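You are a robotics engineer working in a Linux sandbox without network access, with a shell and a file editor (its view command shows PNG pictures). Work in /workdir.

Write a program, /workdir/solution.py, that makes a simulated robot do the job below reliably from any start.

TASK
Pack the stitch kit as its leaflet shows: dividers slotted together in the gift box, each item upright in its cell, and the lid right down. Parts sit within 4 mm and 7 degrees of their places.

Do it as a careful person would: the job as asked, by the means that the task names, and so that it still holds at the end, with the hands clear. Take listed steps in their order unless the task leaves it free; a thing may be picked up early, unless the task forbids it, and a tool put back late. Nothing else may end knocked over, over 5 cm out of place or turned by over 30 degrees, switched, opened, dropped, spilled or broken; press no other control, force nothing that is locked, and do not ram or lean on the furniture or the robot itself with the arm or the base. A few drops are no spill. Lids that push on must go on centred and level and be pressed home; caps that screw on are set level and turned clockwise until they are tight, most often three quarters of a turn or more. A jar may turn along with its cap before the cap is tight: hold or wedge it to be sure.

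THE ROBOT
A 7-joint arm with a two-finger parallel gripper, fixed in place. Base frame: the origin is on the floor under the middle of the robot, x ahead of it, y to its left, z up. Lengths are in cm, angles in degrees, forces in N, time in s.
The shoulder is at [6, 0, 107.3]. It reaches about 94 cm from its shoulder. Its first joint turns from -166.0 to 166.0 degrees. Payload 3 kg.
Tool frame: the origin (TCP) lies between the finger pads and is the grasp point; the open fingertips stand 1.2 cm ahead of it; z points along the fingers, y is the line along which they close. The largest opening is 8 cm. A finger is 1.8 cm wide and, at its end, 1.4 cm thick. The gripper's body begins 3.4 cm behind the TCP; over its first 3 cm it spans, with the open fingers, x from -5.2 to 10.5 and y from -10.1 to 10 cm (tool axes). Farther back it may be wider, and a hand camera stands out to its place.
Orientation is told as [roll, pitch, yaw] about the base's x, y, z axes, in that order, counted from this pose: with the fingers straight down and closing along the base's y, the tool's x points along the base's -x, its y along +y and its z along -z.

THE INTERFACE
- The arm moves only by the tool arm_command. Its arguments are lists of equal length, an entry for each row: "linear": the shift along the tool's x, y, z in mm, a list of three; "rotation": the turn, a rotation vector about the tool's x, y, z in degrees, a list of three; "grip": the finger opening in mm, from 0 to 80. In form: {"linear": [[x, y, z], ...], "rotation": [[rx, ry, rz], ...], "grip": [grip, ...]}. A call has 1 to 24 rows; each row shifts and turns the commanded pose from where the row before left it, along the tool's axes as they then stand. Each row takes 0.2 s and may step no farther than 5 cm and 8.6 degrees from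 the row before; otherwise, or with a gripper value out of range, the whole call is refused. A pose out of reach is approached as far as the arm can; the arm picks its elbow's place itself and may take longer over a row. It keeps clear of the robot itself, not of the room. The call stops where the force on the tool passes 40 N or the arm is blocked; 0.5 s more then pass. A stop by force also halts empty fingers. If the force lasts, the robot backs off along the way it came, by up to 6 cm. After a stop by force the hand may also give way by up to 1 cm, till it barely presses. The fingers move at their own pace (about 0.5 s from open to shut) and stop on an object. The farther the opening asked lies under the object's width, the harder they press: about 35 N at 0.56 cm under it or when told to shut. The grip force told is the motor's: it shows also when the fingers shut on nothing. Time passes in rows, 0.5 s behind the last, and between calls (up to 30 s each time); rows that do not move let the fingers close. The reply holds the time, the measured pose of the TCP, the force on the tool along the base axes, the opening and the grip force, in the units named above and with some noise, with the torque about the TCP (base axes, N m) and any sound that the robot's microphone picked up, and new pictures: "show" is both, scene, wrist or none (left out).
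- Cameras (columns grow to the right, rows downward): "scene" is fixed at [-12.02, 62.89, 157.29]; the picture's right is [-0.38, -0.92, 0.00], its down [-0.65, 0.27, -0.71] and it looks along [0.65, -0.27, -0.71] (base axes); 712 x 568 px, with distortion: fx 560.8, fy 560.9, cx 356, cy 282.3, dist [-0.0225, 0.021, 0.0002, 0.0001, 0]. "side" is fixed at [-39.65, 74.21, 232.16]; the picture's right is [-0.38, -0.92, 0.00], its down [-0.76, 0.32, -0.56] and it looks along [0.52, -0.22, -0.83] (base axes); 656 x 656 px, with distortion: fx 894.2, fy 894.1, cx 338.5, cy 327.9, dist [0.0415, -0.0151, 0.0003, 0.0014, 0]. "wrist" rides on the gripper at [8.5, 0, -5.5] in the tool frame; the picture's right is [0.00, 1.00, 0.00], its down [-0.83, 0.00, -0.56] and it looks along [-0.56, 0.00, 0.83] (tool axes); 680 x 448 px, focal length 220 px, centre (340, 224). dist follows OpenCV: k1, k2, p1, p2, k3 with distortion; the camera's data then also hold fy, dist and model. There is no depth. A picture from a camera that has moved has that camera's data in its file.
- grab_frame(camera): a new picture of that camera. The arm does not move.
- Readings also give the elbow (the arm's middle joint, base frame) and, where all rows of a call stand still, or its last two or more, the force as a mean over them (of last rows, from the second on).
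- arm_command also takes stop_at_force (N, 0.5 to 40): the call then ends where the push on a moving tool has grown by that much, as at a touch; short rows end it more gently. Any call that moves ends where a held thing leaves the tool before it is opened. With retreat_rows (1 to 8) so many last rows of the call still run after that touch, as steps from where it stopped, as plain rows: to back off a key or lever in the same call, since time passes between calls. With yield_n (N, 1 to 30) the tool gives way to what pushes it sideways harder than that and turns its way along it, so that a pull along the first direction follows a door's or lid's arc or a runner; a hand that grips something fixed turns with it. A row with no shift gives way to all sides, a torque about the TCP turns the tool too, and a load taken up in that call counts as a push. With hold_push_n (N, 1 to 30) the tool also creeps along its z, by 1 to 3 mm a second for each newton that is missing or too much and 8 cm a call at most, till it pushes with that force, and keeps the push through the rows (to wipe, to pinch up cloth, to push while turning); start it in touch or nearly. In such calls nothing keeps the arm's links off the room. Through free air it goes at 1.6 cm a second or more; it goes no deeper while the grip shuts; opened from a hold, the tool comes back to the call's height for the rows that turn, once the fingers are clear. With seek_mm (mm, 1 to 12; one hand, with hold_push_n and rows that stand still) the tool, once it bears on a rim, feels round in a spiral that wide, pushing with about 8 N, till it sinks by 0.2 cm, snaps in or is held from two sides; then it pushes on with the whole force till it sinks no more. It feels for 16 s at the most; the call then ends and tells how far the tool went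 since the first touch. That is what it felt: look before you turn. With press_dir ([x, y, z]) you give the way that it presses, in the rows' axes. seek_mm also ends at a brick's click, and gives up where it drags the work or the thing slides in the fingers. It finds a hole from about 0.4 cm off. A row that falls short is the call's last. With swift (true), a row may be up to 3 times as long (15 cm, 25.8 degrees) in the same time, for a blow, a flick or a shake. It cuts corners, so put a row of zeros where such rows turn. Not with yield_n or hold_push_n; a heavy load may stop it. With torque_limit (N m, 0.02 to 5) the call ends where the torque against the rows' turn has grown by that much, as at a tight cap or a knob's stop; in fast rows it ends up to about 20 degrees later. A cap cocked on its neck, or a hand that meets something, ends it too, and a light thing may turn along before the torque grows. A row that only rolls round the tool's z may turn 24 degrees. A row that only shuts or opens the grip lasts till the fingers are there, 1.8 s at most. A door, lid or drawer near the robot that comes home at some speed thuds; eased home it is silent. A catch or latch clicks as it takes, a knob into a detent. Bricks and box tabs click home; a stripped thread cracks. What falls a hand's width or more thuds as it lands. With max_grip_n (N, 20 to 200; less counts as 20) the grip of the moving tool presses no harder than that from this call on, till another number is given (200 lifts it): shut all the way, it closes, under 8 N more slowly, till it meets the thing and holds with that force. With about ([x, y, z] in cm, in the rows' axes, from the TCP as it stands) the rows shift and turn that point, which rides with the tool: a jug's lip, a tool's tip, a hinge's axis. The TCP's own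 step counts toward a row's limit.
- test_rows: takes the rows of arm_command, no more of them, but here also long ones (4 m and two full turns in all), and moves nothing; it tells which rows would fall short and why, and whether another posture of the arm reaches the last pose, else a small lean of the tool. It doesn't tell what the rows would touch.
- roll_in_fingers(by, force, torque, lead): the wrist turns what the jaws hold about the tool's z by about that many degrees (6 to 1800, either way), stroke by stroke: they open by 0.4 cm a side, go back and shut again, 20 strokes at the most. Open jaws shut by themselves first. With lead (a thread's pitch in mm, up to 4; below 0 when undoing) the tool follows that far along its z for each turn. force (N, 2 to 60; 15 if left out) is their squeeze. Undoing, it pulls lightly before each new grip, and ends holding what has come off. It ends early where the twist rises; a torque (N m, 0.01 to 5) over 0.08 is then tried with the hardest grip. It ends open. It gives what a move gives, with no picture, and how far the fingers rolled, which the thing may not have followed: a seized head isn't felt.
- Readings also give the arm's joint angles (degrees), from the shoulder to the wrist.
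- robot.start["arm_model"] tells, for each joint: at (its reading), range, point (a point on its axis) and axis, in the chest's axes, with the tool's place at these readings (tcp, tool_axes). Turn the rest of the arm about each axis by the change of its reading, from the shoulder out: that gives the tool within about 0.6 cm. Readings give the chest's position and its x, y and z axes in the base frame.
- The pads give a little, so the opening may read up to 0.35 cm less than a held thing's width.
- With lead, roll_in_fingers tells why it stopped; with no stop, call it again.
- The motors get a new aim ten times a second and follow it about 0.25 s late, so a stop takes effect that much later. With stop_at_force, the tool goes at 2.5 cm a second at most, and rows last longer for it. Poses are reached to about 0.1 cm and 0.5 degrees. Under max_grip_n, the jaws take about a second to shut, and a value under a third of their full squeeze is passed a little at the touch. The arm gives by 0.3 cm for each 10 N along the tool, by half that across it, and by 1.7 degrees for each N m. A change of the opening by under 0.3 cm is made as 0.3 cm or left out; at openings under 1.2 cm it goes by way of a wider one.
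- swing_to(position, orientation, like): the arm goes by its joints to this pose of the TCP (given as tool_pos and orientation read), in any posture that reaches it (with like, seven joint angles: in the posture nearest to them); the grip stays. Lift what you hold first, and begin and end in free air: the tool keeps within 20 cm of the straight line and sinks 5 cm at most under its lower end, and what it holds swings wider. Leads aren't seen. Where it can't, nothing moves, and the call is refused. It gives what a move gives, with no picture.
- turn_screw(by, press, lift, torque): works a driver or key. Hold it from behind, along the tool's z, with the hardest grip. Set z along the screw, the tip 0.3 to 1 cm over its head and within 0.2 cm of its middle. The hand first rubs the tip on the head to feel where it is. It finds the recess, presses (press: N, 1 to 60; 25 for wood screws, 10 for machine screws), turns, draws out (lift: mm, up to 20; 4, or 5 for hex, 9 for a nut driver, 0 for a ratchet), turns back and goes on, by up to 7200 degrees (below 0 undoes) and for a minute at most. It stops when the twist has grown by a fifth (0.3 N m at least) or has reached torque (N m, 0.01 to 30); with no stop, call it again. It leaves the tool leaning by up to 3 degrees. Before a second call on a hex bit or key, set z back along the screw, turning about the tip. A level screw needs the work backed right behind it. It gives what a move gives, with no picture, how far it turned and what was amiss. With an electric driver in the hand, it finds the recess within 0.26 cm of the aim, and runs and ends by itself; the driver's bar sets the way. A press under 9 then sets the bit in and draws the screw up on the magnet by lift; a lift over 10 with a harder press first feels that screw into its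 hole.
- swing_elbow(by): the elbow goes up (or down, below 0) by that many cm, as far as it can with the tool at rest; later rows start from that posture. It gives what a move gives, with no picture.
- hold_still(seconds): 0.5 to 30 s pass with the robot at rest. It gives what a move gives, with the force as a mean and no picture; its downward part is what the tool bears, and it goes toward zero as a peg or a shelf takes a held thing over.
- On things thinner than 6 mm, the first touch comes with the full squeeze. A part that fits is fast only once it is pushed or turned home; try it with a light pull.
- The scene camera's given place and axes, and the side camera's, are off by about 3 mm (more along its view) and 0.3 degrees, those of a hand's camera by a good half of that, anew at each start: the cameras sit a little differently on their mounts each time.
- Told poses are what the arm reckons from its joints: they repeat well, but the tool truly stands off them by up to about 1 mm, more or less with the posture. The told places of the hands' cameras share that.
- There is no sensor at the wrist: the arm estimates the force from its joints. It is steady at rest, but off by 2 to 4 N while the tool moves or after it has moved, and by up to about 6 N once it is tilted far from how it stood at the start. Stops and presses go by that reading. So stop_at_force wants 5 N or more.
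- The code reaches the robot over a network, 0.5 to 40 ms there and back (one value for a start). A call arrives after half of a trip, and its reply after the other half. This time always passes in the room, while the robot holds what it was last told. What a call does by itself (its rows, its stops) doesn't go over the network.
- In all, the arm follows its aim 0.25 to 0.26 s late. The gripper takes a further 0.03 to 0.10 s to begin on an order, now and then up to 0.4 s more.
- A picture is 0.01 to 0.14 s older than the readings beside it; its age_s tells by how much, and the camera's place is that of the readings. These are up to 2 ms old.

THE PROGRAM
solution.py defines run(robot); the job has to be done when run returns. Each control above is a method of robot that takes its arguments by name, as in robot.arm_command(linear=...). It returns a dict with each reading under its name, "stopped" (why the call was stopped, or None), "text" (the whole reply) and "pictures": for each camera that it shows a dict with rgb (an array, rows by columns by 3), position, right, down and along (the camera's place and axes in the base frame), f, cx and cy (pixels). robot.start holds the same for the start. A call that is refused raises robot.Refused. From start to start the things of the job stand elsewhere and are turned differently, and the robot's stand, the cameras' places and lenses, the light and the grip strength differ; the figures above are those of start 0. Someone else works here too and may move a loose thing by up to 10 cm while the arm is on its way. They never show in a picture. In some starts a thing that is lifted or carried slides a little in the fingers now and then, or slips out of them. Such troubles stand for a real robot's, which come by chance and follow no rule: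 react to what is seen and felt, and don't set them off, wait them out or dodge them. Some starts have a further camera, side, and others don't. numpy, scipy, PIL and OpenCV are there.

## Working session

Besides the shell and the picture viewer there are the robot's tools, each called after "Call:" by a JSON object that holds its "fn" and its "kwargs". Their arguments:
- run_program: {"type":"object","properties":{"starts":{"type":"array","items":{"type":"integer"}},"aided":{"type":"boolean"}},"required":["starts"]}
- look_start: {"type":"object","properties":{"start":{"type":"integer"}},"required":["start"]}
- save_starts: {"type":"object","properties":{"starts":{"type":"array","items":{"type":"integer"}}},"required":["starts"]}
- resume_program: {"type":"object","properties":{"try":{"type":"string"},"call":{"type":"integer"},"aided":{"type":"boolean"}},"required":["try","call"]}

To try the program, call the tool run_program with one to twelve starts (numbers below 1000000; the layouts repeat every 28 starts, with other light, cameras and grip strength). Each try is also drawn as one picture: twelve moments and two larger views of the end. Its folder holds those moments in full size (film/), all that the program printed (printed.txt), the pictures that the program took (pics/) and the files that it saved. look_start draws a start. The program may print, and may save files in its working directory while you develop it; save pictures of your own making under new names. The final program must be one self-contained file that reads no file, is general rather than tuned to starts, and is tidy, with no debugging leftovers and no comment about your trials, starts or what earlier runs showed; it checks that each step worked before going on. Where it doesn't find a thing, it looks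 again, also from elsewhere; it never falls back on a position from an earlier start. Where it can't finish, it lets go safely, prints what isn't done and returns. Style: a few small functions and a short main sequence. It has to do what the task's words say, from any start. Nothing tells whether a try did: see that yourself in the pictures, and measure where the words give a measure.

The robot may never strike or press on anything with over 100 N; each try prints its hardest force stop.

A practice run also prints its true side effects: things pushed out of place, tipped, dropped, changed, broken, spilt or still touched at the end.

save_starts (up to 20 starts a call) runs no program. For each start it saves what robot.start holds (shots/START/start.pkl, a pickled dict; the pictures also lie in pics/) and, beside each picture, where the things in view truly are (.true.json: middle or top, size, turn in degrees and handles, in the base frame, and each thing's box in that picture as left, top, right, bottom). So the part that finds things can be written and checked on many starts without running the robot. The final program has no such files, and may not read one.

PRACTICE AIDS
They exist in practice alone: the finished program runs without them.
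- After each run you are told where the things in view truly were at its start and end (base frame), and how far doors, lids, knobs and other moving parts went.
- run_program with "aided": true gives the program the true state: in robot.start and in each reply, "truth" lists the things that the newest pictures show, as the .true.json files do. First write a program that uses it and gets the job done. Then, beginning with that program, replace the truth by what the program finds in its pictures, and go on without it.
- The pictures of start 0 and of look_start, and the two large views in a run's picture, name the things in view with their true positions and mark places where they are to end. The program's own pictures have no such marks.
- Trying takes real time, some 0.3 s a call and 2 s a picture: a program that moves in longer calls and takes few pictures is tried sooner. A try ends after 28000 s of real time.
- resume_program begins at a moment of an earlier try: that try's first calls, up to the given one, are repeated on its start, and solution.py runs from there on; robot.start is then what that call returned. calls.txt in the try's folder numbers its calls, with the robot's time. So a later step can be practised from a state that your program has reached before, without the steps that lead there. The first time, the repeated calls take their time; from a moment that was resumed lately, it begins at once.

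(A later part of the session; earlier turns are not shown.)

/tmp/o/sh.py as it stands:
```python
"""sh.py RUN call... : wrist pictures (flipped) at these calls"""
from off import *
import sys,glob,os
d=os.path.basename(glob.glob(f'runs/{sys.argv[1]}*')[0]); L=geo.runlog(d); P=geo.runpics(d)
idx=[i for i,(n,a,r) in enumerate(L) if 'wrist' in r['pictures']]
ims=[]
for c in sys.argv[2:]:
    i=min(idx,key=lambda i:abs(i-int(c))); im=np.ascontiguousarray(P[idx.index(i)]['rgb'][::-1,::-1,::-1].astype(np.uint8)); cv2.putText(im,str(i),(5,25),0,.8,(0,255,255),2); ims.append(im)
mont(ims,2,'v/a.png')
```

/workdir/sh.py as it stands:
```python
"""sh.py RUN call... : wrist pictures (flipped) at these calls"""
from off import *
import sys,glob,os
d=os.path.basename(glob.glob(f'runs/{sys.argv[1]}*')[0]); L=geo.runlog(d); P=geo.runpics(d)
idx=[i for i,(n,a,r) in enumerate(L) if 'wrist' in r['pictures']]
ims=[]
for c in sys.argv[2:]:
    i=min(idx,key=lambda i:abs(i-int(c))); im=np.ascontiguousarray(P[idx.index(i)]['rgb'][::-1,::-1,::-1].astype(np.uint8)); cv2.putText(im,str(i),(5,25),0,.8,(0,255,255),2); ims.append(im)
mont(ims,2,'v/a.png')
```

Call:
{"fn": "run_program", "kwargs": {"starts": [0,1,2,3,4,5,6,7], "aided": true}}

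```text
start 0: the program ran to its end; ended at 555 s after 243 calls; force stops 0; side effects: none; picture: runs/022_start0/film.png
truly, at the start (base frame, cm): teal gift box middle [63.3, 42.1, 77.2], turned -45.0 degrees; long divider middle [53.7, 32.5, 76.4], turned -45.0 degrees; short divider middle [69.3, 23.3, 76.4], turned 45.0 degrees; short divider middle [73.0, 19.6, 76.4], turned 45.0 degrees; short divider middle [76.7, 16.0, 76.4], turned 45.0 degrees; short divider middle [80.3, 12.3, 76.4], turned 45.0 degrees; red thread spool middle [63.7, 30.3, 76.8], turned 31.0 degrees; yellow thread spool middle [46.0, 72.6, 76.8], turned 8.0 degrees; green thread spool middle [26.0, 54.6, 76.8], turned 156.0 degrees; blue thread spool middle [58.1, 33.6, 76.8], turned -69.0 degrees; purple thread spool middle [29.0, 63.5, 76.8], turned -6.0 degrees; black thread spool middle [37.0, 69.2, 76.8], turned 80.0 degrees; pink bead pot middle [49.4, 68.2, 76.7], turned 0.0 degrees; brass thimble middle [33.8, 45.8, 76.0], turned 31.0 degrees; orange tape measure middle [56.2, 66.8, 75.7], turned -137.0 degrees; silver pin tin middle [52.9, 61.5, 75.7], turned 139.0 degrees
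truly, at the end (base frame, cm): teal gift box middle [63.4, 42.1, 77.2], turned -45.0 degrees; long divider middle [63.4, 42.1, 76.8], turned -45.0 degrees; short divider middle [58.8, 46.7, 76.8], turned 45.0 degrees; short divider middle [67.9, 37.6, 76.8], turned 44.0 degrees; short divider middle [61.9, 43.6, 76.8], turned 45.0 degrees; short divider middle [64.9, 40.6, 76.8], turned 44.0 degrees; red thread spool middle [59.3, 50.3, 77.2], turned 46.0 degrees; yellow thread spool middle [62.1, 47.0, 77.2], turned -7.0 degrees; green thread spool middle [65.3, 44.0, 77.2], turned 126.0 degrees; blue thread spool middle [68.4, 41.1, 77.2], turned -54.0 degrees; purple thread spool middle [71.3, 38.0, 77.2], turned -36.0 degrees; black thread spool middle [67.4, 34.0, 77.2], turned 65.0 degrees; pink bead pot middle [55.4, 46.3, 77.1], turned -15.0 degrees; brass thimble middle [61.4, 40.1, 76.4], turned 16.0 degrees; orange tape measure middle [64.4, 37.0, 76.1], turned -129.0 degrees; silver pin tin middle [58.3, 43.1, 76.1], turned 124.0 degrees
The kit is packed.

start 1: the program ran to its end; ended at 528 s after 233 calls; force stops 0; side effects: none; picture: runs/022_start1/film.png
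truly, at the start (base frame, cm): teal gift box middle [49.1, 42.1, 77.2], turned -45.0 degrees; long divider middle [39.6, 32.5, 76.4], turned -45.0 degrees; short divider middle [55.2, 23.3, 76.4], turned 45.0 degrees; short divider middle [58.8, 19.7, 76.4], turned 45.0 degrees; short divider middle [62.5, 16.0, 76.4], turned 45.0 degrees; short divider middle [66.2, 12.3, 76.4], turned 45.0 degrees; red thread spool middle [20.8, 69.9, 76.8], turned -65.0 degrees; yellow thread spool middle [35.6, 30.9, 76.8], turned 26.0 degrees; green thread spool middle [15.6, 60.1, 76.8], turned -59.0 degrees; blue thread spool middle [46.1, 31.5, 76.8], turned -85.0 degrees; purple thread spool middle [21.4, 61.4, 76.8], turned 11.0 degrees; black thread spool middle [31.7, 54.5, 76.8], turned -54.0 degrees; pink bead pot middle [25.2, 73.0, 76.7], turned -85.0 degrees; brass thimble middle [27.4, 52.4, 76.0], turned 157.0 degrees; orange tape measure middle [29.0, 34.8, 75.4], turned 14.0 degrees; silver pin tin middle [36.5, 74.8, 75.7], turned 103.0 degrees
truly, at the end (base frame, cm): teal gift box middle [49.5, 41.8, 77.2], turned -46.0 degrees; long divider middle [49.6, 41.8, 76.8], turned -46.0 degrees; short divider middle [45.0, 46.4, 76.8], turned 45.0 degrees; short divider middle [54.2, 37.2, 76.8], turned 44.0 degrees; short divider middle [48.1, 43.4, 76.8], turned 45.0 degrees; short divider middle [51.1, 40.3, 76.8], turned 44.0 degrees; red thread spool middle [45.5, 50.0, 77.2], turned -95.0 degrees; yellow thread spool middle [48.7, 46.8, 77.2], turned 26.0 degrees; green thread spool middle [51.6, 43.8, 77.2], turned -88.0 degrees; blue thread spool middle [54.6, 40.7, 77.2], turned -85.0 degrees; purple thread spool middle [57.6, 37.6, 77.2], turned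 -19.0 degrees; black thread spool middle [53.6, 33.7, 77.2], turned -69.0 degrees; pink bead pot middle [41.6, 46.1, 77.1], turned -114.0 degrees; brass thimble middle [47.6, 39.9, 76.4], turned 126.0 degrees; orange tape measure middle [50.6, 36.8, 76.1], turned 16.0 degrees; silver pin tin middle [44.5, 42.9, 76.1], turned 73.0 degrees
The kit is packed.

start 2: the program ran to its end; ended at 615 s after 281 calls; force stops 0; side effects: none; picture: runs/022_start2/film.png
truly, at the start (base frame, cm): teal gift box middle [59.8, 38.5, 77.2], turned -45.0 degrees; long divider middle [49.9, 28.6, 76.4], turned -44.0 degrees; short divider middle [65.6, 19.6, 76.4], turned 46.0 degrees; short divider middle [69.3, 15.9, 76.4], turned 46.0 degrees; short divider middle [73.0, 12.3, 76.4], turned 46.0 degrees; short divider middle [76.7, 8.7, 76.4], turned 46.0 degrees; red thread spool middle [40.2, 67.5, 76.8], turned -160.0 degrees; yellow thread spool middle [23.2, 54.8, 76.8], turned -149.0 degrees; green thread spool middle [35.7, 44.9, 76.8], turned 20.0 degrees; blue thread spool middle [74.7, 37.5, 76.8], turned -137.0 degrees; purple thread spool middle [32.1, 62.4, 76.8], turned 151.0 degrees; black thread spool middle [37.1, 60.7, 76.8], turned 127.0 degrees; pink bead pot middle [44.5, 57.7, 76.7], turned -177.0 degrees; brass thimble middle [51.5, 64.5, 76.0], turned 96.0 degrees; orange tape measure middle [25.2, 46.1, 75.7], turned 138.0 degrees; silver pin tin middle [41.3, 52.3, 75.7], turned 121.0 degrees
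truly, at the end (base frame, cm): teal gift box middle [59.8, 38.6, 77.2], turned -46.0 degrees; long divider middle [59.8, 38.6, 76.8], turned -46.0 degrees; short divider middle [61.2, 37.1, 76.8], turned 44.0 degrees; short divider middle [64.3, 33.9, 76.8], turned 44.0 degrees; short divider middle [58.3, 40.2, 76.8], turned 45.0 degrees; short divider middle [55.3, 43.3, 76.8], turned 45.0 degrees; red thread spool middle [55.7, 46.8, 77.2], turned -173.0 degrees; yellow thread spool middle [58.8, 43.5, 77.2], turned -179.0 degrees; green thread spool middle [61.8, 40.6, 77.2], turned 4.0 degrees; blue thread spool middle [64.8, 37.4, 77.2], turned -123.0 degrees; purple thread spool middle [67.6, 34.3, 77.2], turned 135.0 degrees; black thread spool middle [63.7, 30.5, 77.2], turned 112.0 degrees; pink bead pot middle [51.9, 42.9, 77.1], turned 167.0 degrees; brass thimble middle [57.8, 36.7, 76.4], turned 87.0 degrees; orange tape measure middle [60.8, 33.7, 76.1], turned 122.0 degrees; silver pin tin middle [54.8, 39.8, 76.1], turned 105.0 degrees
The kit is packed.

start 3: the program ran to its end; ended at 527 s after 236 calls; force stops 0; side effects: none; picture: runs/022_start3/film.png
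truly, at the start (base frame, cm): teal gift box middle [52.7, 45.6, 77.2], turned -45.0 degrees; long divider middle [43.1, 36.1, 76.4], turned -45.0 degrees; short divider middle [58.7, 26.9, 76.4], turned 45.0 degrees; short divider middle [62.4, 23.2, 76.4], turned 45.0 degrees; short divider middle [66.0, 19.5, 76.4], turned 45.0 degrees; short divider middle [69.7, 15.8, 76.4], turned 45.0 degrees; red thread spool middle [55.5, 30.6, 76.8], turned -112.0 degrees; yellow thread spool middle [44.0, 29.8, 76.8], turned -172.0 degrees; green thread spool middle [31.6, 72.9, 76.8], turned 47.0 degrees; blue thread spool middle [43.8, 65.6, 76.8], turned 46.0 degrees; purple thread spool middle [33.0, 49.4, 76.8], turned -151.0 degrees; black thread spool middle [38.0, 70.9, 76.8], turned -90.0 degrees; pink bead pot middle [24.9, 69.4, 76.7], turned -133.0 degrees; brass thimble middle [37.1, 78.5, 76.0], turned 115.0 degrees; orange tape measure middle [17.7, 66.4, 75.7], turned 80.0 degrees; silver pin tin middle [36.0, 37.4, 75.7], turned 124.0 degrees
truly, at the end (base frame, cm): teal gift box middle [52.1, 46.4, 77.2], turned -45.0 degrees; long divider middle [52.1, 46.5, 76.8], turned -45.0 degrees; short divider middle [56.8, 41.9, 76.8], turned 45.0 degrees; short divider middle [47.6, 51.0, 76.8], turned 45.0 degrees; short divider middle [50.6, 48.0, 76.8], turned 46.0 degrees; short divider middle [53.7, 44.9, 76.8], turned 45.0 degrees; red thread spool middle [48.0, 54.4, 77.2], turned -98.0 degrees; yellow thread spool middle [51.1, 51.4, 77.2], turned -171.0 degrees; green thread spool middle [54.2, 48.4, 77.2], turned 17.0 degrees; blue thread spool middle [57.2, 45.3, 77.2], turned 31.0 degrees; purple thread spool middle [60.2, 42.4, 77.2],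 turned -166.0 degrees; black thread spool middle [56.4, 38.4, 77.2], turned -105.0 degrees; pink bead pot middle [44.1, 50.6, 77.1], turned -162.0 degrees; brass thimble middle [50.3, 44.5, 76.4], turned 102.0 degrees; orange tape measure middle [53.2, 41.5, 76.1], turned 52.0 degrees; silver pin tin middle [47.1, 47.5, 76.1], turned 124.0 degrees
The kit is packed.

start 4: the program ran to its end; ended at 656 s after 282 calls; force stops 0; side effects: none; picture: runs/022_start4/film.png
truly, at the start (base frame, cm): teal gift box middle [63.3, 27.9, 77.2], turned -45.0 degrees; long divider middle [53.7, 18.4, 76.4], turned -45.0 degrees; short divider middle [69.3, 9.2, 76.4], turned 45.0 degrees; short divider middle [73.0, 5.5, 76.4], turned 45.0 degrees; short divider middle [76.7, 1.8, 76.4], turned 45.0 degrees; short divider middle [80.3, -1.9, 76.4], turned 45.0 degrees; red thread spool middle [56.9, 60.3, 75.4], turned -43.0 degrees; yellow thread spool middle [40.2, 55.6, 76.8], turned -72.0 degrees; green thread spool middle [58.8, 48.8, 76.8], turned 157.0 degrees; blue thread spool middle [68.4, 13.3, 76.8], turned 147.0 degrees; purple thread spool middle [26.9, 45.4, 76.8], turned -139.0 degrees; black thread spool middle [43.4, 51.5, 76.8], turned -7.0 degrees; pink bead pot middle [48.4, 55.4, 76.7], turned -14.0 degrees; brass thimble middle [46.6, 32.4, 76.0], turned -32.0 degrees; orange tape measure middle [41.5, 40.5, 75.7], turned -160.0 degrees; silver pin tin middle [32.7, 46.7, 75.7], turned -172.0 degrees
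truly, at the end (base frame, cm): teal gift box middle [64.0, 27.8, 77.2], turned -45.0 degrees; long divider middle [64.1, 27.8, 76.8], turned -45.0 degrees; short divider middle [68.6, 23.2, 76.8], turned 45.0 degrees; short divider middle [59.4, 32.4, 76.8], turned 45.0 degrees; short divider middle [62.5, 29.3, 76.8], turned 45.0 degrees; short divider middle [65.6, 26.2, 76.8], turned 45.0 degrees; red thread spool middle [59.9, 35.7, 77.2], turned 23.0 degrees; yellow thread spool middle [62.9, 32.7, 77.2], turned -87.0 degrees; green thread spool middle [65.9, 29.6, 77.2], turned 157.0 degrees; blue thread spool middle [69.0, 26.7, 77.2], turned -138.0 degrees; purple thread spool middle [72.1, 23.7, 77.2], turned -148.0 degrees; black thread spool middle [68.1, 19.6, 77.2], turned -21.0 degrees; pink bead pot middle [55.9, 31.9, 77.1], turned -29.0 degrees; brass thimble middle [62.1, 25.7, 76.4], turned -31.0 degrees; orange tape measure middle [65.1, 22.7, 76.1], turned -160.0 degrees; silver pin tin middle [59.1, 28.8, 76.1], turned 173.0 degrees
The kit is packed.

start 5: the program ran to its end; ended at 585 s after 260 calls; force stops 0; side effects: none; picture: runs/022_start5/film.png
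truly, at the start (base frame, cm): teal gift box middle [56.2, 42.1, 77.2], turned -45.0 degrees; long divider middle [46.7, 32.5, 76.4], turned -45.0 degrees; short divider middle [62.2, 23.3, 76.4], turned 45.0 degrees; short divider middle [65.9, 19.7, 76.4], turned 45.0 degrees; short divider middle [69.6, 16.0, 76.4], turned 45.0 degrees; short divider middle [73.3, 12.3, 76.4], turned 45.0 degrees; red thread spool middle [22.1, 62.1, 76.8], turned -28.0 degrees; yellow thread spool middle [33.2, 56.9, 76.8], turned -81.0 degrees; green thread spool middle [16.9, 55.6, 76.8], turned -128.0 degrees; blue thread spool middle [37.3, 65.5, 76.8], turned -23.0 degrees; purple thread spool middle [33.2, 39.5, 76.8], turned 111.0 degrees; black thread spool middle [29.0, 67.0, 76.8], turned 154.0 degrees; pink bead pot middle [42.4, 69.9, 76.7], turned -97.0 degrees; brass thimble middle [34.7, 33.5, 74.8], turned -47.0 degrees; orange tape measure middle [33.9, 73.8, 75.7], turned -11.0 degrees; silver pin tin middle [50.4, 35.0, 75.7], turned 151.0 degrees
truly, at the end (base frame, cm): teal gift box middle [56.3, 42.0, 77.2], turned -46.0 degrees; long divider middle [56.3, 42.0, 76.8], turned -46.0 degrees; short divider middle [60.8, 37.4, 76.8], turned 44.0 degrees; short divider middle [51.8, 46.6, 76.8], turned 44.0 degrees; short divider middle [54.8, 43.6, 76.8], turned 44.0 degrees; short divider middle [57.8, 40.4, 76.8], turned 44.0 degrees; red thread spool middle [52.3, 50.1, 77.2], turned -58.0 degrees; yellow thread spool middle [55.3, 47.1, 77.2], turned -97.0 degrees; green thread spool middle [58.3, 43.9, 77.2], turned -159.0 degrees; blue thread spool middle [61.4, 40.9, 77.2], turned -38.0 degrees; purple thread spool middle [64.3, 37.8, 77.2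], turned 96.0 degrees; black thread spool middle [60.2, 33.9, 77.2], turned 123.0 degrees; pink bead pot middle [48.4, 46.4, 77.1], turned -113.0 degrees; brass thimble middle [54.3, 40.1, 76.4], turned -2.0 degrees; orange tape measure middle [57.2, 37.0, 76.1], turned -42.0 degrees; silver pin tin middle [51.3, 43.1, 76.1], turned 150.0 degrees
The kit is packed.

start 6: the program ran to its end; ended at 647 s after 277 calls; force stops 0; side effects: none; picture: runs/022_start6/film.png
truly, at the start (base frame, cm): teal gift box middle [56.2, 49.1, 77.2], turned -45.0 degrees; long divider middle [46.7, 39.6, 76.4], turned -45.0 degrees; short divider middle [62.2, 30.4, 76.4], turned 45.0 degrees; short divider middle [65.9, 26.7, 76.4], turned 45.0 degrees; short divider middle [69.6, 23.1, 76.4], turned 45.0 degrees; short divider middle [73.3, 19.4, 76.4], turned 45.0 degrees; red thread spool middle [34.2, 79.1, 76.8], turned 126.0 degrees; yellow thread spool middle [34.0, 70.4, 76.8], turned -104.0 degrees; green thread spool middle [41.2, 81.2, 76.8], turned 92.0 degrees; blue thread spool middle [43.6, 50.4, 76.8], turned -43.0 degrees; purple thread spool middle [46.2, 45.0, 76.8], turned 22.0 degrees; black thread spool middle [31.6, 57.8, 76.8], turned -169.0 degrees; pink bead pot middle [38.0, 53.2, 76.7], turned -159.0 degrees; brass thimble middle [48.9, 31.8, 76.0], turned 136.0 degrees; orange tape measure middle [29.9, 51.4, 75.7], turned 1.0 degrees; silver pin tin middle [16.9, 61.3, 75.5], turned -136.0 degrees
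truly, at the end (base frame, cm): teal gift box middle [56.5, 49.1, 77.2], turned -45.0 degrees; long divider middle [56.6, 49.1, 76.8], turned -45.0 degrees; short divider middle [58.1, 47.6, 76.8], turned 45.0 degrees; short divider middle [52.0, 53.8, 76.8], turned 45.0 degrees; short divider middle [55.1, 50.7, 76.8], turned 45.0 degrees; short divider middle [61.1, 44.6, 76.8], turned 45.0 degrees; red thread spool middle [52.4, 57.2, 77.2], turned 96.0 degrees; yellow thread spool middle [55.5, 54.2, 77.2], turned -133.0 degrees; green thread spool middle [58.6, 51.1, 77.2], turned 27.0 degrees; blue thread spool middle [61.6, 48.0, 77.2], turned -57.0 degrees; purple thread spool middle [64.6, 45.0, 77.2], turned 23.0 degrees; black thread spool middle [60.6, 41.0, 77.2], turned 179.0 degrees; pink bead pot middle [48.5, 53.3, 77.1], turned -175.0 degrees; brass thimble middle [54.6, 47.2, 76.4], turned 150.0 degrees; orange tape measure middle [57.6, 44.1, 76.1], turned -14.0 degrees; silver pin tin middle [51.6, 50.4, 76.1], turned 37.0 degrees
The kit is packed.

start 7: the program ran to its end; ended at 584 s after 195 calls; force stops 0; side effects: none; picture: runs/022_start7/film.png
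truly, at the start (base frame, cm): teal gift box middle [63.3, 42.1, 77.2], turned -45.0 degrees; long divider middle [53.7, 32.5, 76.4], turned -45.0 degrees; short divider middle [69.3, 23.3, 76.4], turned 45.0 degrees; short divider middle [73.0, 19.7, 76.4], turned 45.0 degrees; short divider middle [76.7, 16.0, 76.4], turned 45.0 degrees; short divider middle [80.3, 12.3, 76.4], turned 45.0 degrees; red thread spool middle [47.3, 44.1, 76.8], turned -16.0 degrees; yellow thread spool middle [39.4, 60.3, 76.8], turned 11.0 degrees; green thread spool middle [47.7, 62.9, 76.8], turned 74.0 degrees; blue thread spool middle [60.2, 32.3, 76.8], turned -110.0 degrees; purple thread spool middle [47.4, 74.3, 76.8], turned -19.0 degrees; black thread spool middle [51.7, 55.9, 76.8], turned -94.0 degrees; pink bead pot middle [32.4, 61.8, 76.7], turned -73.0 degrees; brass thimble middle [65.3, 28.6, 76.0], turned -153.0 degrees; orange tape measure middle [34.2, 43.8, 75.4], turned 27.0 degrees; silver pin tin middle [37.5, 71.7, 75.7], turned 26.0 degrees
truly, at the end (base frame, cm): teal gift box middle [63.3, 42.2, 77.2], turned -45.0 degrees; long divider middle [63.3, 42.1, 76.8], turned -45.0 degrees; short divider middle [69.3, 23.3, 76.4], turned 45.0 degrees; short divider middle [71.9, 23.0, 75.6], turned 45.0 degrees; short divider middle [61.8, 43.6, 76.8], turned 45.0 degrees; short divider middle [64.8, 40.7, 76.8], turned 45.0 degrees; red thread spool middle [47.3, 44.1, 76.8], turned -16.0 degrees; yellow thread spool middle [39.4, 60.3, 76.8], turned 11.0 degrees; green thread spool middle [47.7, 62.9, 76.8], turned 75.0 degrees; blue thread spool middle [60.2, 32.3, 76.8], turned -110.0 degrees; purple thread spool middle [47.4, 74.3, 76.8], turned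 -19.0 degrees; black thread spool middle [51.7, 55.9, 76.8], turned -94.0 degrees; pink bead pot middle [32.4, 61.8, 76.7], turned -73.0 degrees; brass thimble middle [65.3, 28.6, 76.0], turned -153.0 degrees; orange tape measure middle [34.1, 43.8, 75.4], turned 27.0 degrees; silver pin tin middle [37.5, 71.7, 75.7], turned 26.0 degrees
Not finished, as the short divider does not go in. Not packed: lid, short divider, short divider, purple spool, blue spool, green spool, yellow spool, red spool, pin tin, tape measure, thimble, bead pot, black spool, white tin
```

```bash
cd /workdir && export OMP_NUM_THREADS=1 OPENBLAS_NUM_THREADS=1; python summ.py 022 | cut -c1-200
```

```text
== 022_start0 244 calls The kit is packed.
 [156] plan tape measure 16.00
 [158] take tape measure -0.07 [ -0.31 0 0.95 0 -18. 0 ]
 [163] put down tape measure -0.03 0 [30.48 57.27 75.92 -3.5 5.3 66.8 ]
 [232] lid 1.28 [ 0.22 -0.36 -1.22 -0.03 -0.11 -0.16]
 [238] lid 0.04 [ 0.08 0.05 -0.04 -0.17 0.18 0.1 ]
 [242] lid on 0.82 [ 0.08 -0.17 -0.05 -0.5 -0.08 -0.1 ]
== 022_start1 234 calls The kit is packed.
 [9] found tape measure 0.68 [ -9.08 -19.39 -4. ] 29.74 ERR 0.1 truetilt 26
 [70]   truth: teal gift box moved [ 0.2 -0.2  0. ] tilt 0 yaw -46.0
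 [132] inspect yellow spool 0.77 [ 0.18 0.14 0 0. 0 0 ]
 [154] plan tape measure 13.00
 [155] plan tape measure 13.00
 [209] inspect white tin 0.83 [ 0.46 0.23 0.01 0 0 0 ]
 [211] STOP in row 10: the force on the tool changed by as mu F=[-0.2, -0.1, 2.6] z=[45.3, 42.63, 79.96]
 [213] nudged [-0.49 0.17 0 ] [2.6, -2.0, 7.3] [44.91, 42.87, 79.95]
 [220] take lid -0.21 [ 0 0. 1.4 0 0 180. ]
 [228] lid 0.14 [-0.04 -0.04 -0.14 0.97 -0.05 -0.22]
 [232] lid on 0.84 [ 0.03 0.14 -0.05 -0.49 -0.01 0.14]
== 022_start2 282 calls The kit is packed.
 [165] plan thimble 14.00
 [166] plan thimble 14.00
 [173] put down thimble 0.10 0 [36.23 48.98 75.99 0 0. 58.31]
 [231] lid 1.22 [ 0.26 0 -1.2 -0.15 0.55 -0.17]
 [238] lid 2.54 [ 0.6 -0.39 -2.44 -0.17 0.18 -0.17]
 [245] lid 1.79 [ 0.51 -0.11 -1.71 -0.23 -0.13 -0.1 ]
 [251] lid 1.38 [ 0.47 -0.12 -1.29 0.08 0.67 -0.06]
 [253] follow gift box 0.28 [-0.13 -0.17 0 0. 0 -0.89]
 [253] then 0.28 [-0.13 -0.17 0 0. 0 -0.89]
 [258] lid 2.71 [ 0.67 -0.68 -2.56 -1.35 0.2 -0.71]
 [262] put down lid 0.00 None [ 83.13 24.74 76.78 0 0. 135.8 ]
 [276] lid 0.02 [-0.06 0.02 -0.04 -0.16 -0.15 0.09]
 [280] lid on 0.83 [ 0.04 0.17 -0.04 -0.36 0.09 -0.1 ]
== 022_start3 237 calls The kit is packed.
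 [17] follow gift box 0.64 [-0.8 -0.03 0.03 0 0 0 ]
 [17] then 0.64 [-0.8 -0.03 0.03 0 0 0 ]
 [18]   truth: teal gift box moved [-0.5  0.5  0. ] tilt 0 yaw -45.0
 [86]   truth: teal gift box moved [-0.2  0.2  0. ] tilt 0 yaw -45.0
 [165] plan thimble 16.00
 [166] plan thimble 17.00
 [168] take thimble -0.01 [ -0.41 0 0.91 0 -24. 0 ]
 [173] put down thimble -0.05 0 [32.47 50.87 75.94 0 0. 62.51]
 [231] lid 0.03 [ 0.05 0.03 -0.03 0.05 -0.04 -0.13]
 [235] lid on 0.83 [-0.17 0.09 -0.02 -0.35 0.11 0.15]
== 022_start4 283 calls The kit is packed.
 [9] found red spool 0.68 [-27.39 18.42 -4.24] 90.00 ERR 0.2 truetilt 90
 [9] found white tin 0.66 [ 2.7 -19.2 -3.91] 29.31
 [80] follow long divider 0.26 [-0.06 0.01 0.01 0 0 -0.24]
 [80] then 0.26 [-0.06 0.01 0.01 0 0 -0.24]
 [86]   truth: teal gift box moved [ 0.2 -0.2  0. ] tilt 0 yaw -45.0
 [132] plan red spool 77.50
 [135] plan red spool 77.50
 [137] take red spool -0.04 [ -0.5 0 -0.05 0 -96. 0 ]
 [143] put down red spool -0.06 0 [ 51.71 44.43 76.29 101.38 41.15 -101.38]
 [145] plan red spool 31.33
 [147] plan red spool 34.00
 [149] take red spool -0.05 [ 0.95 0 1.81 0 72. 0 ]
 [155] put down red spool -0.07 44 [ 50.3 45.84 76.93 -7.63 -2.35 -145.65]
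 [196] STOP in row 3: the held thing left the tool; the comma F=[0.6, 0.1, -0.8] z=[46.55, 32.35, 80.82]
 [196] LOST thimble
 [235] plan white tin 13.00
 [236] plan white tin 13.00
 [247] inspect white tin 0.90 [ 0.34 -0.8 0.01 0 0 0 ]
 [249] STOP in row 10: the force on the tool changed by as mu F=[-0.6, 0.1, 0.5] z=[58.36, 27.74, 79.87]
 [251] nudged [ 0.33 0.8 0 ] [-1.6, -1.6, 6.6] [58.78, 28.61, 79.85]
 [257] take lid -0.11 [ 0 2.66 1.15 0 23.49 178.46]
 [265] lid 0.74 [ 0.05 0.12 -0.72 0.04 -0.1 -0.16]
 [271] lid 0.88 [ 0.05 0.15 -0.87 -0.05 -0.02 -0.16]
 [277] lid -0.10 [ 0.01 -0.1 0.09 0.03 -0.01 0.06]
 [281] lid on 0.84 [ 0.28 0.06 -0.04 -0.35 -0.06 -0.04]
== 022_start5 261 calls The kit is packed.
 [9] found thimble 0.59 [ -9.02 -21.24 -4.66] 94.70 ERR 0.1 truetilt 96
 [167] plan thimble 39.23
 [168] plan thimble 39.13
 [170] out of reach, approached as far as the arm can: row 7 (row 7: joint 6 at its end (1 is at the shoulder); short by 0.3 cm and 0.0 degrees)
 [170] take thimble 2.77 [ 0.91 0 0.76 0 66. 0 ]
 [172] plan thimble 49.00
 [173] plan thimble 41.90
 [175] out of reach, approached as far as the arm can: row 2 (row 2: joint 6 at its end (1 is at the shoulder); short by 0.5 cm and 0.0 degrees)
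 [175] take thimble 4.27 [ 0.91 0 1.11 0 66. 0 ]
 [177] plan thimble 73
 [179] plan thimble 73
 [181] take thimble 0.03 [ -1. 0 0. 0 -90. -0.]
 [186] put down thimble -0.03 0 [ 36.06 50.28 75.8 95.68 54.27 -88.12]
 [188] plan thimble 37.07
 [190] plan thimble 38.44
 [192] take thimble 0.05 [ 0.87 0 1.2 0 60. 0 ]
 [197] put down thimble -0.02 1 [36.06 50.28 76.16 4.67 -4.74 89.04]
 [255] lid 0.22 [ 0.05 -0.01 -0.21 -0.38 0.01 -0.12]
 [259] lid on 0.83 [ 0.11 -0.02 -0.02 -0.31 0.13 -0.81]
== 022_start6 278 calls The kit is packed.
 [10] found white tin 0.70 [-27.26 -19.14 -4. ] 30.76
 [10] found pin tin 0.56 [-36.51 -19.22 -4.25] 28.54 ERR 0.3 truetilt 29
 [112] plan green spool 21.50
 [114] plan green spool 21.50
 [116] take green spool 0.05 [ 0.67 0 1.49 0 42. 0 ]
 [121] put down green spool -0.07 7 [ 47.41 40.36 76.88 0 0. 174.27]
 [157] plan pin tin 13.00
 [158] plan pin tin 13.00
 [158]   truth: black thread spool moved [6.9 2.5 0. ] tilt 0 yaw -166.0
 [164]   truth: in hand silver pin tin off [-0.77 -0.    0.96] tilt 21
 [165] held pin tin 0.39 0.46 [ 0.39 -0.03 -0.38 0.37 0.92 -0.23] SLID
 [165]   truth: in hand silver pin tin off [-0.73  0.05  0.91] tilt 16
 [166]   truth: in hand silver pin tin off [-0.75 -0.01  0.93] tilt 17
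 [167]   truth: in hand silver pin tin off [-0.73 -0.06  0.92] tilt 18
 [170] inspect pin tin 0.67 [ 0.06 0.55 0 0 0 0 ]
 [172] STOP in row 10: the force on the tool changed by as mu F=[1.0, 1.2, -1.1] z=[52.08, 50.83, 78.23]
 [174] nudged [-0.43 -0.35 0 ] [2.9, 2.1, 7.1] [51.88, 50.62, 78.23]
 [176] inspect pin tin 0.64 [-0.05 0.38 -0.01 0 0. 0 ]
 [178] STOP in row 9: the force on the tool changed by as muc F=[0.5, 0.5, 1.5] z=[51.77, 50.72, 78.2]
 [180] nudged [-0.23 -0.3 0 ] [0.7, 3.7, 6.2] [51.66, 50.54, 78.24]
 [182] inspect pin tin 0.63 [-0.02 0.25 -0.01 0 0. 0 ]
 [185] take tape measure -0.23 [ 0 0. 1.35 0 0 0 ]
 [217] follow black spool 0.01 [-0.83 -0.05 0 0 0 0. ]
 [217] then 0.68 [ 5.73 -4.75 -0.06 0 0 -105.02]
 [228] plan white tin 13.00
 [229] plan white tin 13.00
 [242] inspect white tin 0.77 [ 0.4 1.07 0.08 -1.66 0.31 91.41]
 [244] STOP in row 10: the force on the tool changed by as mu F=[-0.7, 0.7, 1.2] z=[53.03, 51.04, 79.91]
 [246] nudged [-1.04 -0.47 0 ] [3.1, 1.2, 6.5] [52.09, 50.57, 79.9]
 [252] take lid -0.30 [ 0 2.66 1.15 0 23.49 178.46]
 [260] lid 1.44 [-0.04 0.12 -1.44 -0.06 -0.29 -0.05]
 [266] lid 1.39 [-0.07 0.19 -1.38 -0.46 0.04 0.14]
 [272] lid -0.08 [0. 0.01 0.08 0.17 0.12 0.08]
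 [276] lid on 0.84 [ 0.22 0.08 -0.03 -0.16 -0.03 0.05]
== 022_start7 196 calls Not finished, as the short divider does not go in. Not packed: lid, short divider, short divider, purple spool, blue spool, green spool, yellow spool, red spool, pin tin, tape 
 [9] found tape measure 0.62 [-21.73 -19.31 -4. ] 30.82 ERR 0.1 truetilt 26
 [9] found white tin 0.65 [ -3.24 -19.29 -4.02] 26.97
 [64] STOP in row 5: the held thing left the tool; the comma F=[-0.1, -0.9, 1.1] z=[68.25, 33.37, 83.76]
 [64] LOST short divider
 [70] found short divider 0.70 [19.57 -7.39 -3.78] 64.28
 [77] found short divider 0.72 [19.61 -7.4 -3.72] 61.91
 [80] STOP in row 12: the force on the tool changed by as mu F=[2.9, 1.1, 4.5] z=[71.72, 21.95, 78.48]
 [80] take short divider 1.24 [ 1. 1.59 0.43 0 109.58 142.8 ]
 [89] found short divider 0.71 [19.61 -7.39 -3.7 ] 61.45
 [92] STOP in row 12: the force on the tool changed by as mu F=[-0.4, -1.4, 4.5] z=[72.37, 22.57, 78.46]
 [92] take short divider 1.23 [ 0 1.59 0.43 0 109.58 142.8 ]
 [101] found short divider 0.71 [19.61 -7.38 -3.71] 61.85
 [104] STOP in row 12: the force on the tool changed by as mu F=[-1.2, 0.6, 4.9] z=[70.97, 21.12, 78.45]
 [104] take short divider 1.24 [ 2. 1.59 0.43 0 109.58 142.8 ]
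 [113] found short divider 0.72 [19.62 -7.38 -3.74] 61.97
 [116] STOP in row 12: the force on the tool changed by as mu F=[-0.8, -1.9, 4.3] z=[70.32, 20.47, 78.46]
 [116] take short divider 1.26 [ 3. 1.59 0.43 0 109.58 142.8 ]
 [125] found short divider 0.71 [19.6 -7.38 -3.76] 64.44
 [128] STOP in row 12: the force on the tool changed by as mu F=[0.1, -0.2, 4.2] z=[71.61, 22.03, 78.57]
 [128] take short divider 1.35 [ 1. 1.59 0.43 0 109.58 142.8 ]
 [133] STOP in row 12: the force on the tool changed by as mu F=[-1.1, 0.6, 3.1] z=[72.36, 22.61, 78.54]
 [133] take short divider 1.20 [ 0 1.59 0.43 0 109.58 142.8 ]
 [142] found short divider 0.72 [19.62 -7.39 -3.73] 61.96
 [145] STOP in row 12: the force on the tool changed by as mu F=[2.4, -1.0, 3.5] z=[70.92, 21.14, 78.46]
 [145] take short divider 1.27 [ 2. 1.59 0.43 0 109.58 142.8 ]
 [154] found short divider 0.72 [19.61 -7.4 -3.7 ] 61.76
 [157] STOP in row 12: the force on the tool changed by as mu F=[0.6, -0.1, 1.1] z=[70.16, 20.53, 78.57]
 [157] take short divider 1.13 [ 3. 1.59 0.43 0 109.58 142.8 ]
 [162] STOP in row 12: the force on the tool changed by as mu F=[0.1, 0.8, 1.6] z=[71.58, 21.95, 78.59]
 [162] take short divider 1.25 [ 1. 1.59 0.43 0 109.58 142.8 ]
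 [167] STOP in row 11: the force on the tool changed by as mu F=[1.0, -0.8, 1.5] z=[72.35, 22.66, 78.8]
 [167] take short divider 1.33 [ 0 1.76 0.47 14.35 104.77 136.54]
 [172] STOP in row 12: the force on the tool changed by as mu F=[0.4, -1.2, 3.8] z=[70.96, 21.15, 78.48]
 [172] take short divider 1.28 [ 2. 1.59 0.43 0 109.58 142.8 ]
 [177] STOP in row 12: the force on the tool changed by as mu F=[1.1, 0.4, 0.8] z=[70.12, 20.49, 78.72]
 [177] take short divider 1.17 [ 3. 1.76 0.47 14.35 104.77 136.54]
 [182] STOP in row 12: the force on the tool changed by as mu F=[3.0, -0.6, 2.3] z=[71.72, 22.06, 78.58]
 [182] take short divider 1.23 [ 1. 1.59 0.43 0 109.58 142.8 ]
 [187] STOP in row 11: the force on the tool changed by as mu F=[-0.2, -1.1, 1.5] z=[72.26, 22.66, 78.63]
 [187] take short divider 1.28 [ 0 1.59 0.43 0 109.58 142.8 ]
 [192] STOP in row 12: the force on the tool changed by as mu F=[0.8, 1.6, 1.3] z=[70.9, 21.22, 78.64]
 [192] take short divider 1.21 [ 2. 1.59 0.43 0 109.58 142.8 ]
```

View /workdir/runs/022_start7/film.png

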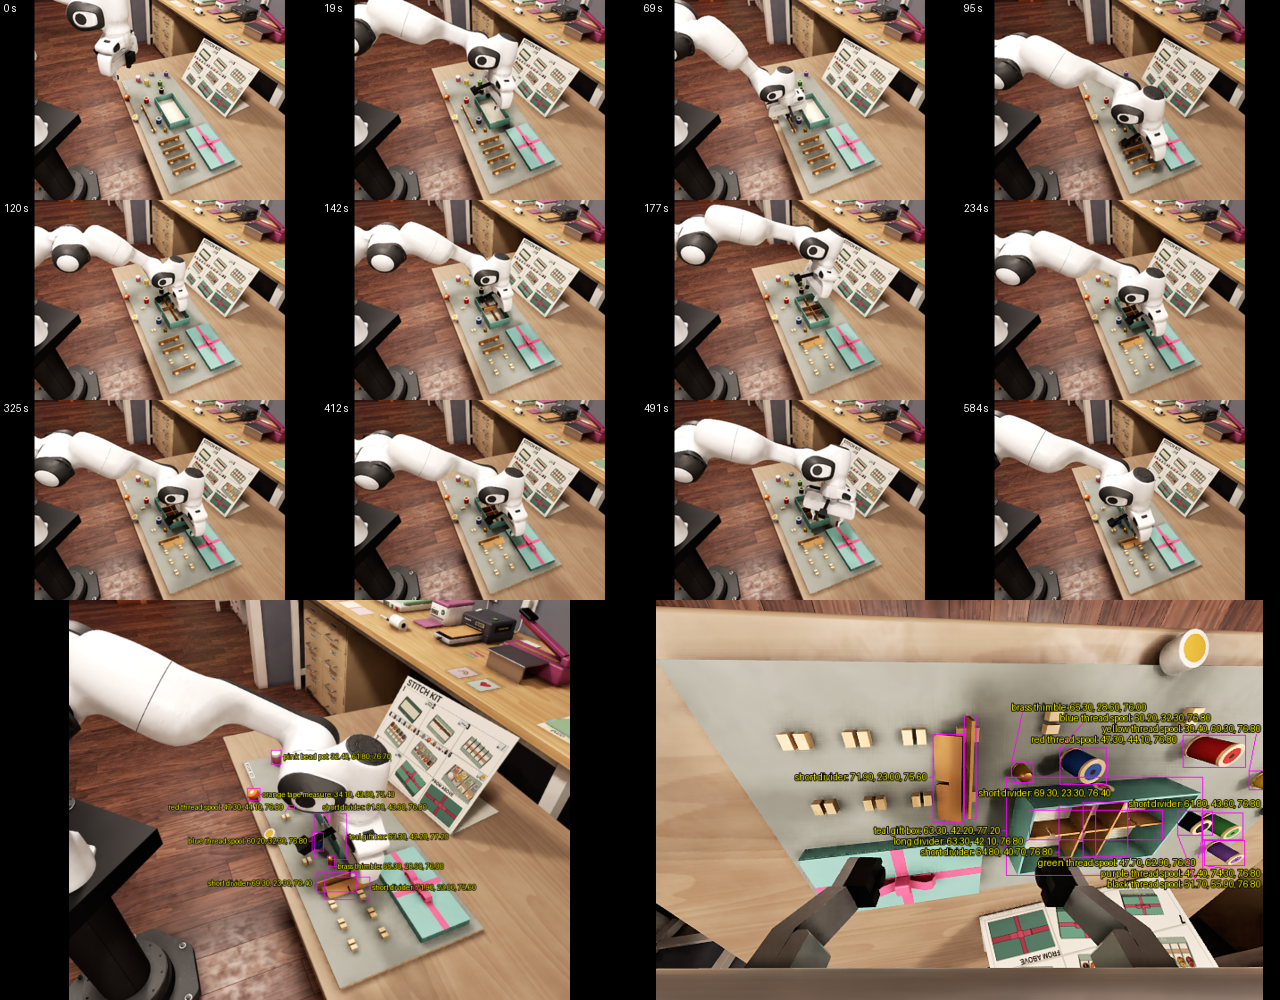

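```bash
cd /workdir && export OMP_NUM_THREADS=1 OPENBLAS_NUM_THREADS=1; awk -F'[][]' '$2>=218' runs/022_start2/notes.txt | cut -c1-190; python sh.py 022_start2 226 233 240 253
```

```text
[219] follow gift box 0.78 [ 0.01 -0.   -0.01 -0.   -0.    0.03]
[219]    then 0.78 [ 0.01 -0.   -0.01 -0.   -0.    0.03]
[219] inspect white tin 0.81 [0.16 0.03 0.   0.   0.   0.  ]
[220] follow gift box 0.83 [ 0.01 -0.    0.01  0.   -0.   -0.01]
[220]    then 0.83 [ 0.01 -0.    0.01  0.   -0.   -0.01]
[220] lid plan [ 0.    0.    1.63  0.   16.    0.  ]
[221] follow lid 0.83 [ 0.01  0.13 -0.02  0.    0.    0.16]
[221] lid plan [ 0.    0.    1.63  0.   16.    0.  ]
[223] take lid 0.06 [ 0.    0.    1.63  0.   16.    0.  ] [ 83.13  24.74  78.41 159.87 -64.91  22.47]
[224] closed 2.15
[227] held lid 0.27 0.54 [-0.25  0.15  0.47  2.18 -1.68  1.09] 
[227] follow gift box 0.81 [-0.02 -0.01  0.04  0.   -0.    0.16]
[227]    then 0.81 [-0.02 -0.01  0.04  0.   -0.    0.16]
[231] STOP stopped in row 5: the force on the tool changed by as much as was asked; the commanded pose now lies on the row's line, as far along as the tool got F=[0.9, 1.3, 2.6] z=[60.32, 38
[231] lid 1.22 [ 0.26 -0.   -1.2  -0.15  0.55 -0.17]
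[233] held lid 0.27 0.51 [-0.17  0.09  0.47  4.49  1.55  0.18] 
[233] follow gift box 0.38 [-0.07 -0.15  0.01  0.   -0.   -0.48]
[233]    then 0.38 [-0.07 -0.15  0.01  0.   -0.   -0.48]
[238] STOP stopped in row 3: the force on the tool changed by as much as was asked; the commanded pose now lies on the row's line, as far along as the tool got F=[0.9, 0.3, 6.3] z=[59.67, 39
[238] lid 2.54 [ 0.6  -0.39 -2.44 -0.17  0.18 -0.17]
[240] held lid 0.27 0.61 [ 0.29 -0.35 -0.51 -5.07 -1.3  -2.06] 
[240] follow gift box 0.83 [-0.15 -0.14 -0.05 -0.   -0.   -0.33]
[240]    then 0.83 [-0.15 -0.14 -0.05 -0.   -0.   -0.33]
[245] STOP stopped in row 3: the force on the tool changed by as much as was asked; the commanded pose now lies on the row's line, as far along as the tool got F=[0.7, 0.0, 2.2] z=[60.11, 38
[245] lid 1.79 [ 0.51 -0.11 -1.71 -0.23 -0.13 -0.1 ]
[247] held lid 0.27 0.53 [-0.1   0.23  0.2   1.95 -0.93  1.79] 
[247] follow gift box 0.77 [-0.07 -0.09  0.01  0.   -0.   -0.31]
[247]    then 0.77 [-0.07 -0.09  0.01  0.   -0.   -0.31]
[251] STOP stopped in row 4: the force on the tool changed by as much as was asked; the commanded pose now lies on the row's line, as far along as the tool got F=[2.3, 1.2, 0.3] z=[60.31, 38
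[251] lid 1.38 [ 0.47 -0.12 -1.29  0.08  0.67 -0.06]
[253] held lid 0.27 0.49 [-0.11  0.06  0.44  3.65  1.85 -0.  ] 
[253] follow gift box 0.28 [-0.13 -0.17  0.    0.   -0.   -0.89]
[253]    then 0.28 [-0.13 -0.17  0.    0.   -0.   -0.89]
[258] STOP stopped in row 4: the force on the tool changed by as much as was asked; the commanded pose now lies on the row's line, as far along as the tool got F=[-0.1, 1.7, 5.7] z=[60.17, 3
[258] lid 2.71 [ 0.67 -0.68 -2.56 -1.35  0.2  -0.71]
[260] held lid 0.27 0.77 [ 0.42 -0.28 -0.8  -5.48 -0.27 -1.3 ] 
[262] STOP stopped in row 6: the force on the tool changed by as much as was asked; the commanded pose now lies on the row's line, as far along as the tool got F=[0.0, 0.2, -0.1] z=[83.16, 2
[262] put down lid 0.00 None [ 83.13  24.74  76.78   0.     0.   135.8 ]
[265] follow gift box 0.84 [-0.11 -0.25  0.01 -0.   -0.   -0.94]
[265]    then 0.84 [-0.11 -0.25  0.01 -0.   -0.   -0.94]
[265] lid plan [ 0.    0.    1.63  0.   16.    0.  ]
[266] follow lid 0.82 [-0.07  0.13 -0.    0.    0.    0.2 ]
[266] lid plan [ 0.    0.    1.63  0.   16.    0.  ]
[268] take lid -0.00 [ 0.    0.    1.63  0.   16.    0.  ] [ 83.14  24.6   78.41 160.01 -64.52  22.18]
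[269] closed 2.15
[272] held lid 0.27 0.68 [ 0.04  0.    0.06  0.04 -0.1   0.04] 
[272] follow gift box 0.85 [ 0.05 -0.05  0.02  0.   -0.   -0.14]
[272]    then 0.85 [ 0.05 -0.05  0.02  0.   -0.   -0.14]
[276] STOP stopped in row 9: the force on the tool changed by as much as was asked; the commanded pose now lies on the row's line, as far along as the tool got F=[1.8, 0.5, 1.8] z=[59.77, 38
[276] lid 0.02 [-0.06  0.02 -0.04 -0.16 -0.15  0.09]
[277] STOP stopped in row 4: the force on the tool changed by as much as was asked; the commanded pose now lies on the row's line, as far along as the tool got F=[0.7, -0.1, 1.3] z=[59.85, 3
[277] pressed -0.00
[280] lid on 0.83 [ 0.04  0.17 -0.04 -0.36  0.09 -0.1 ]
```

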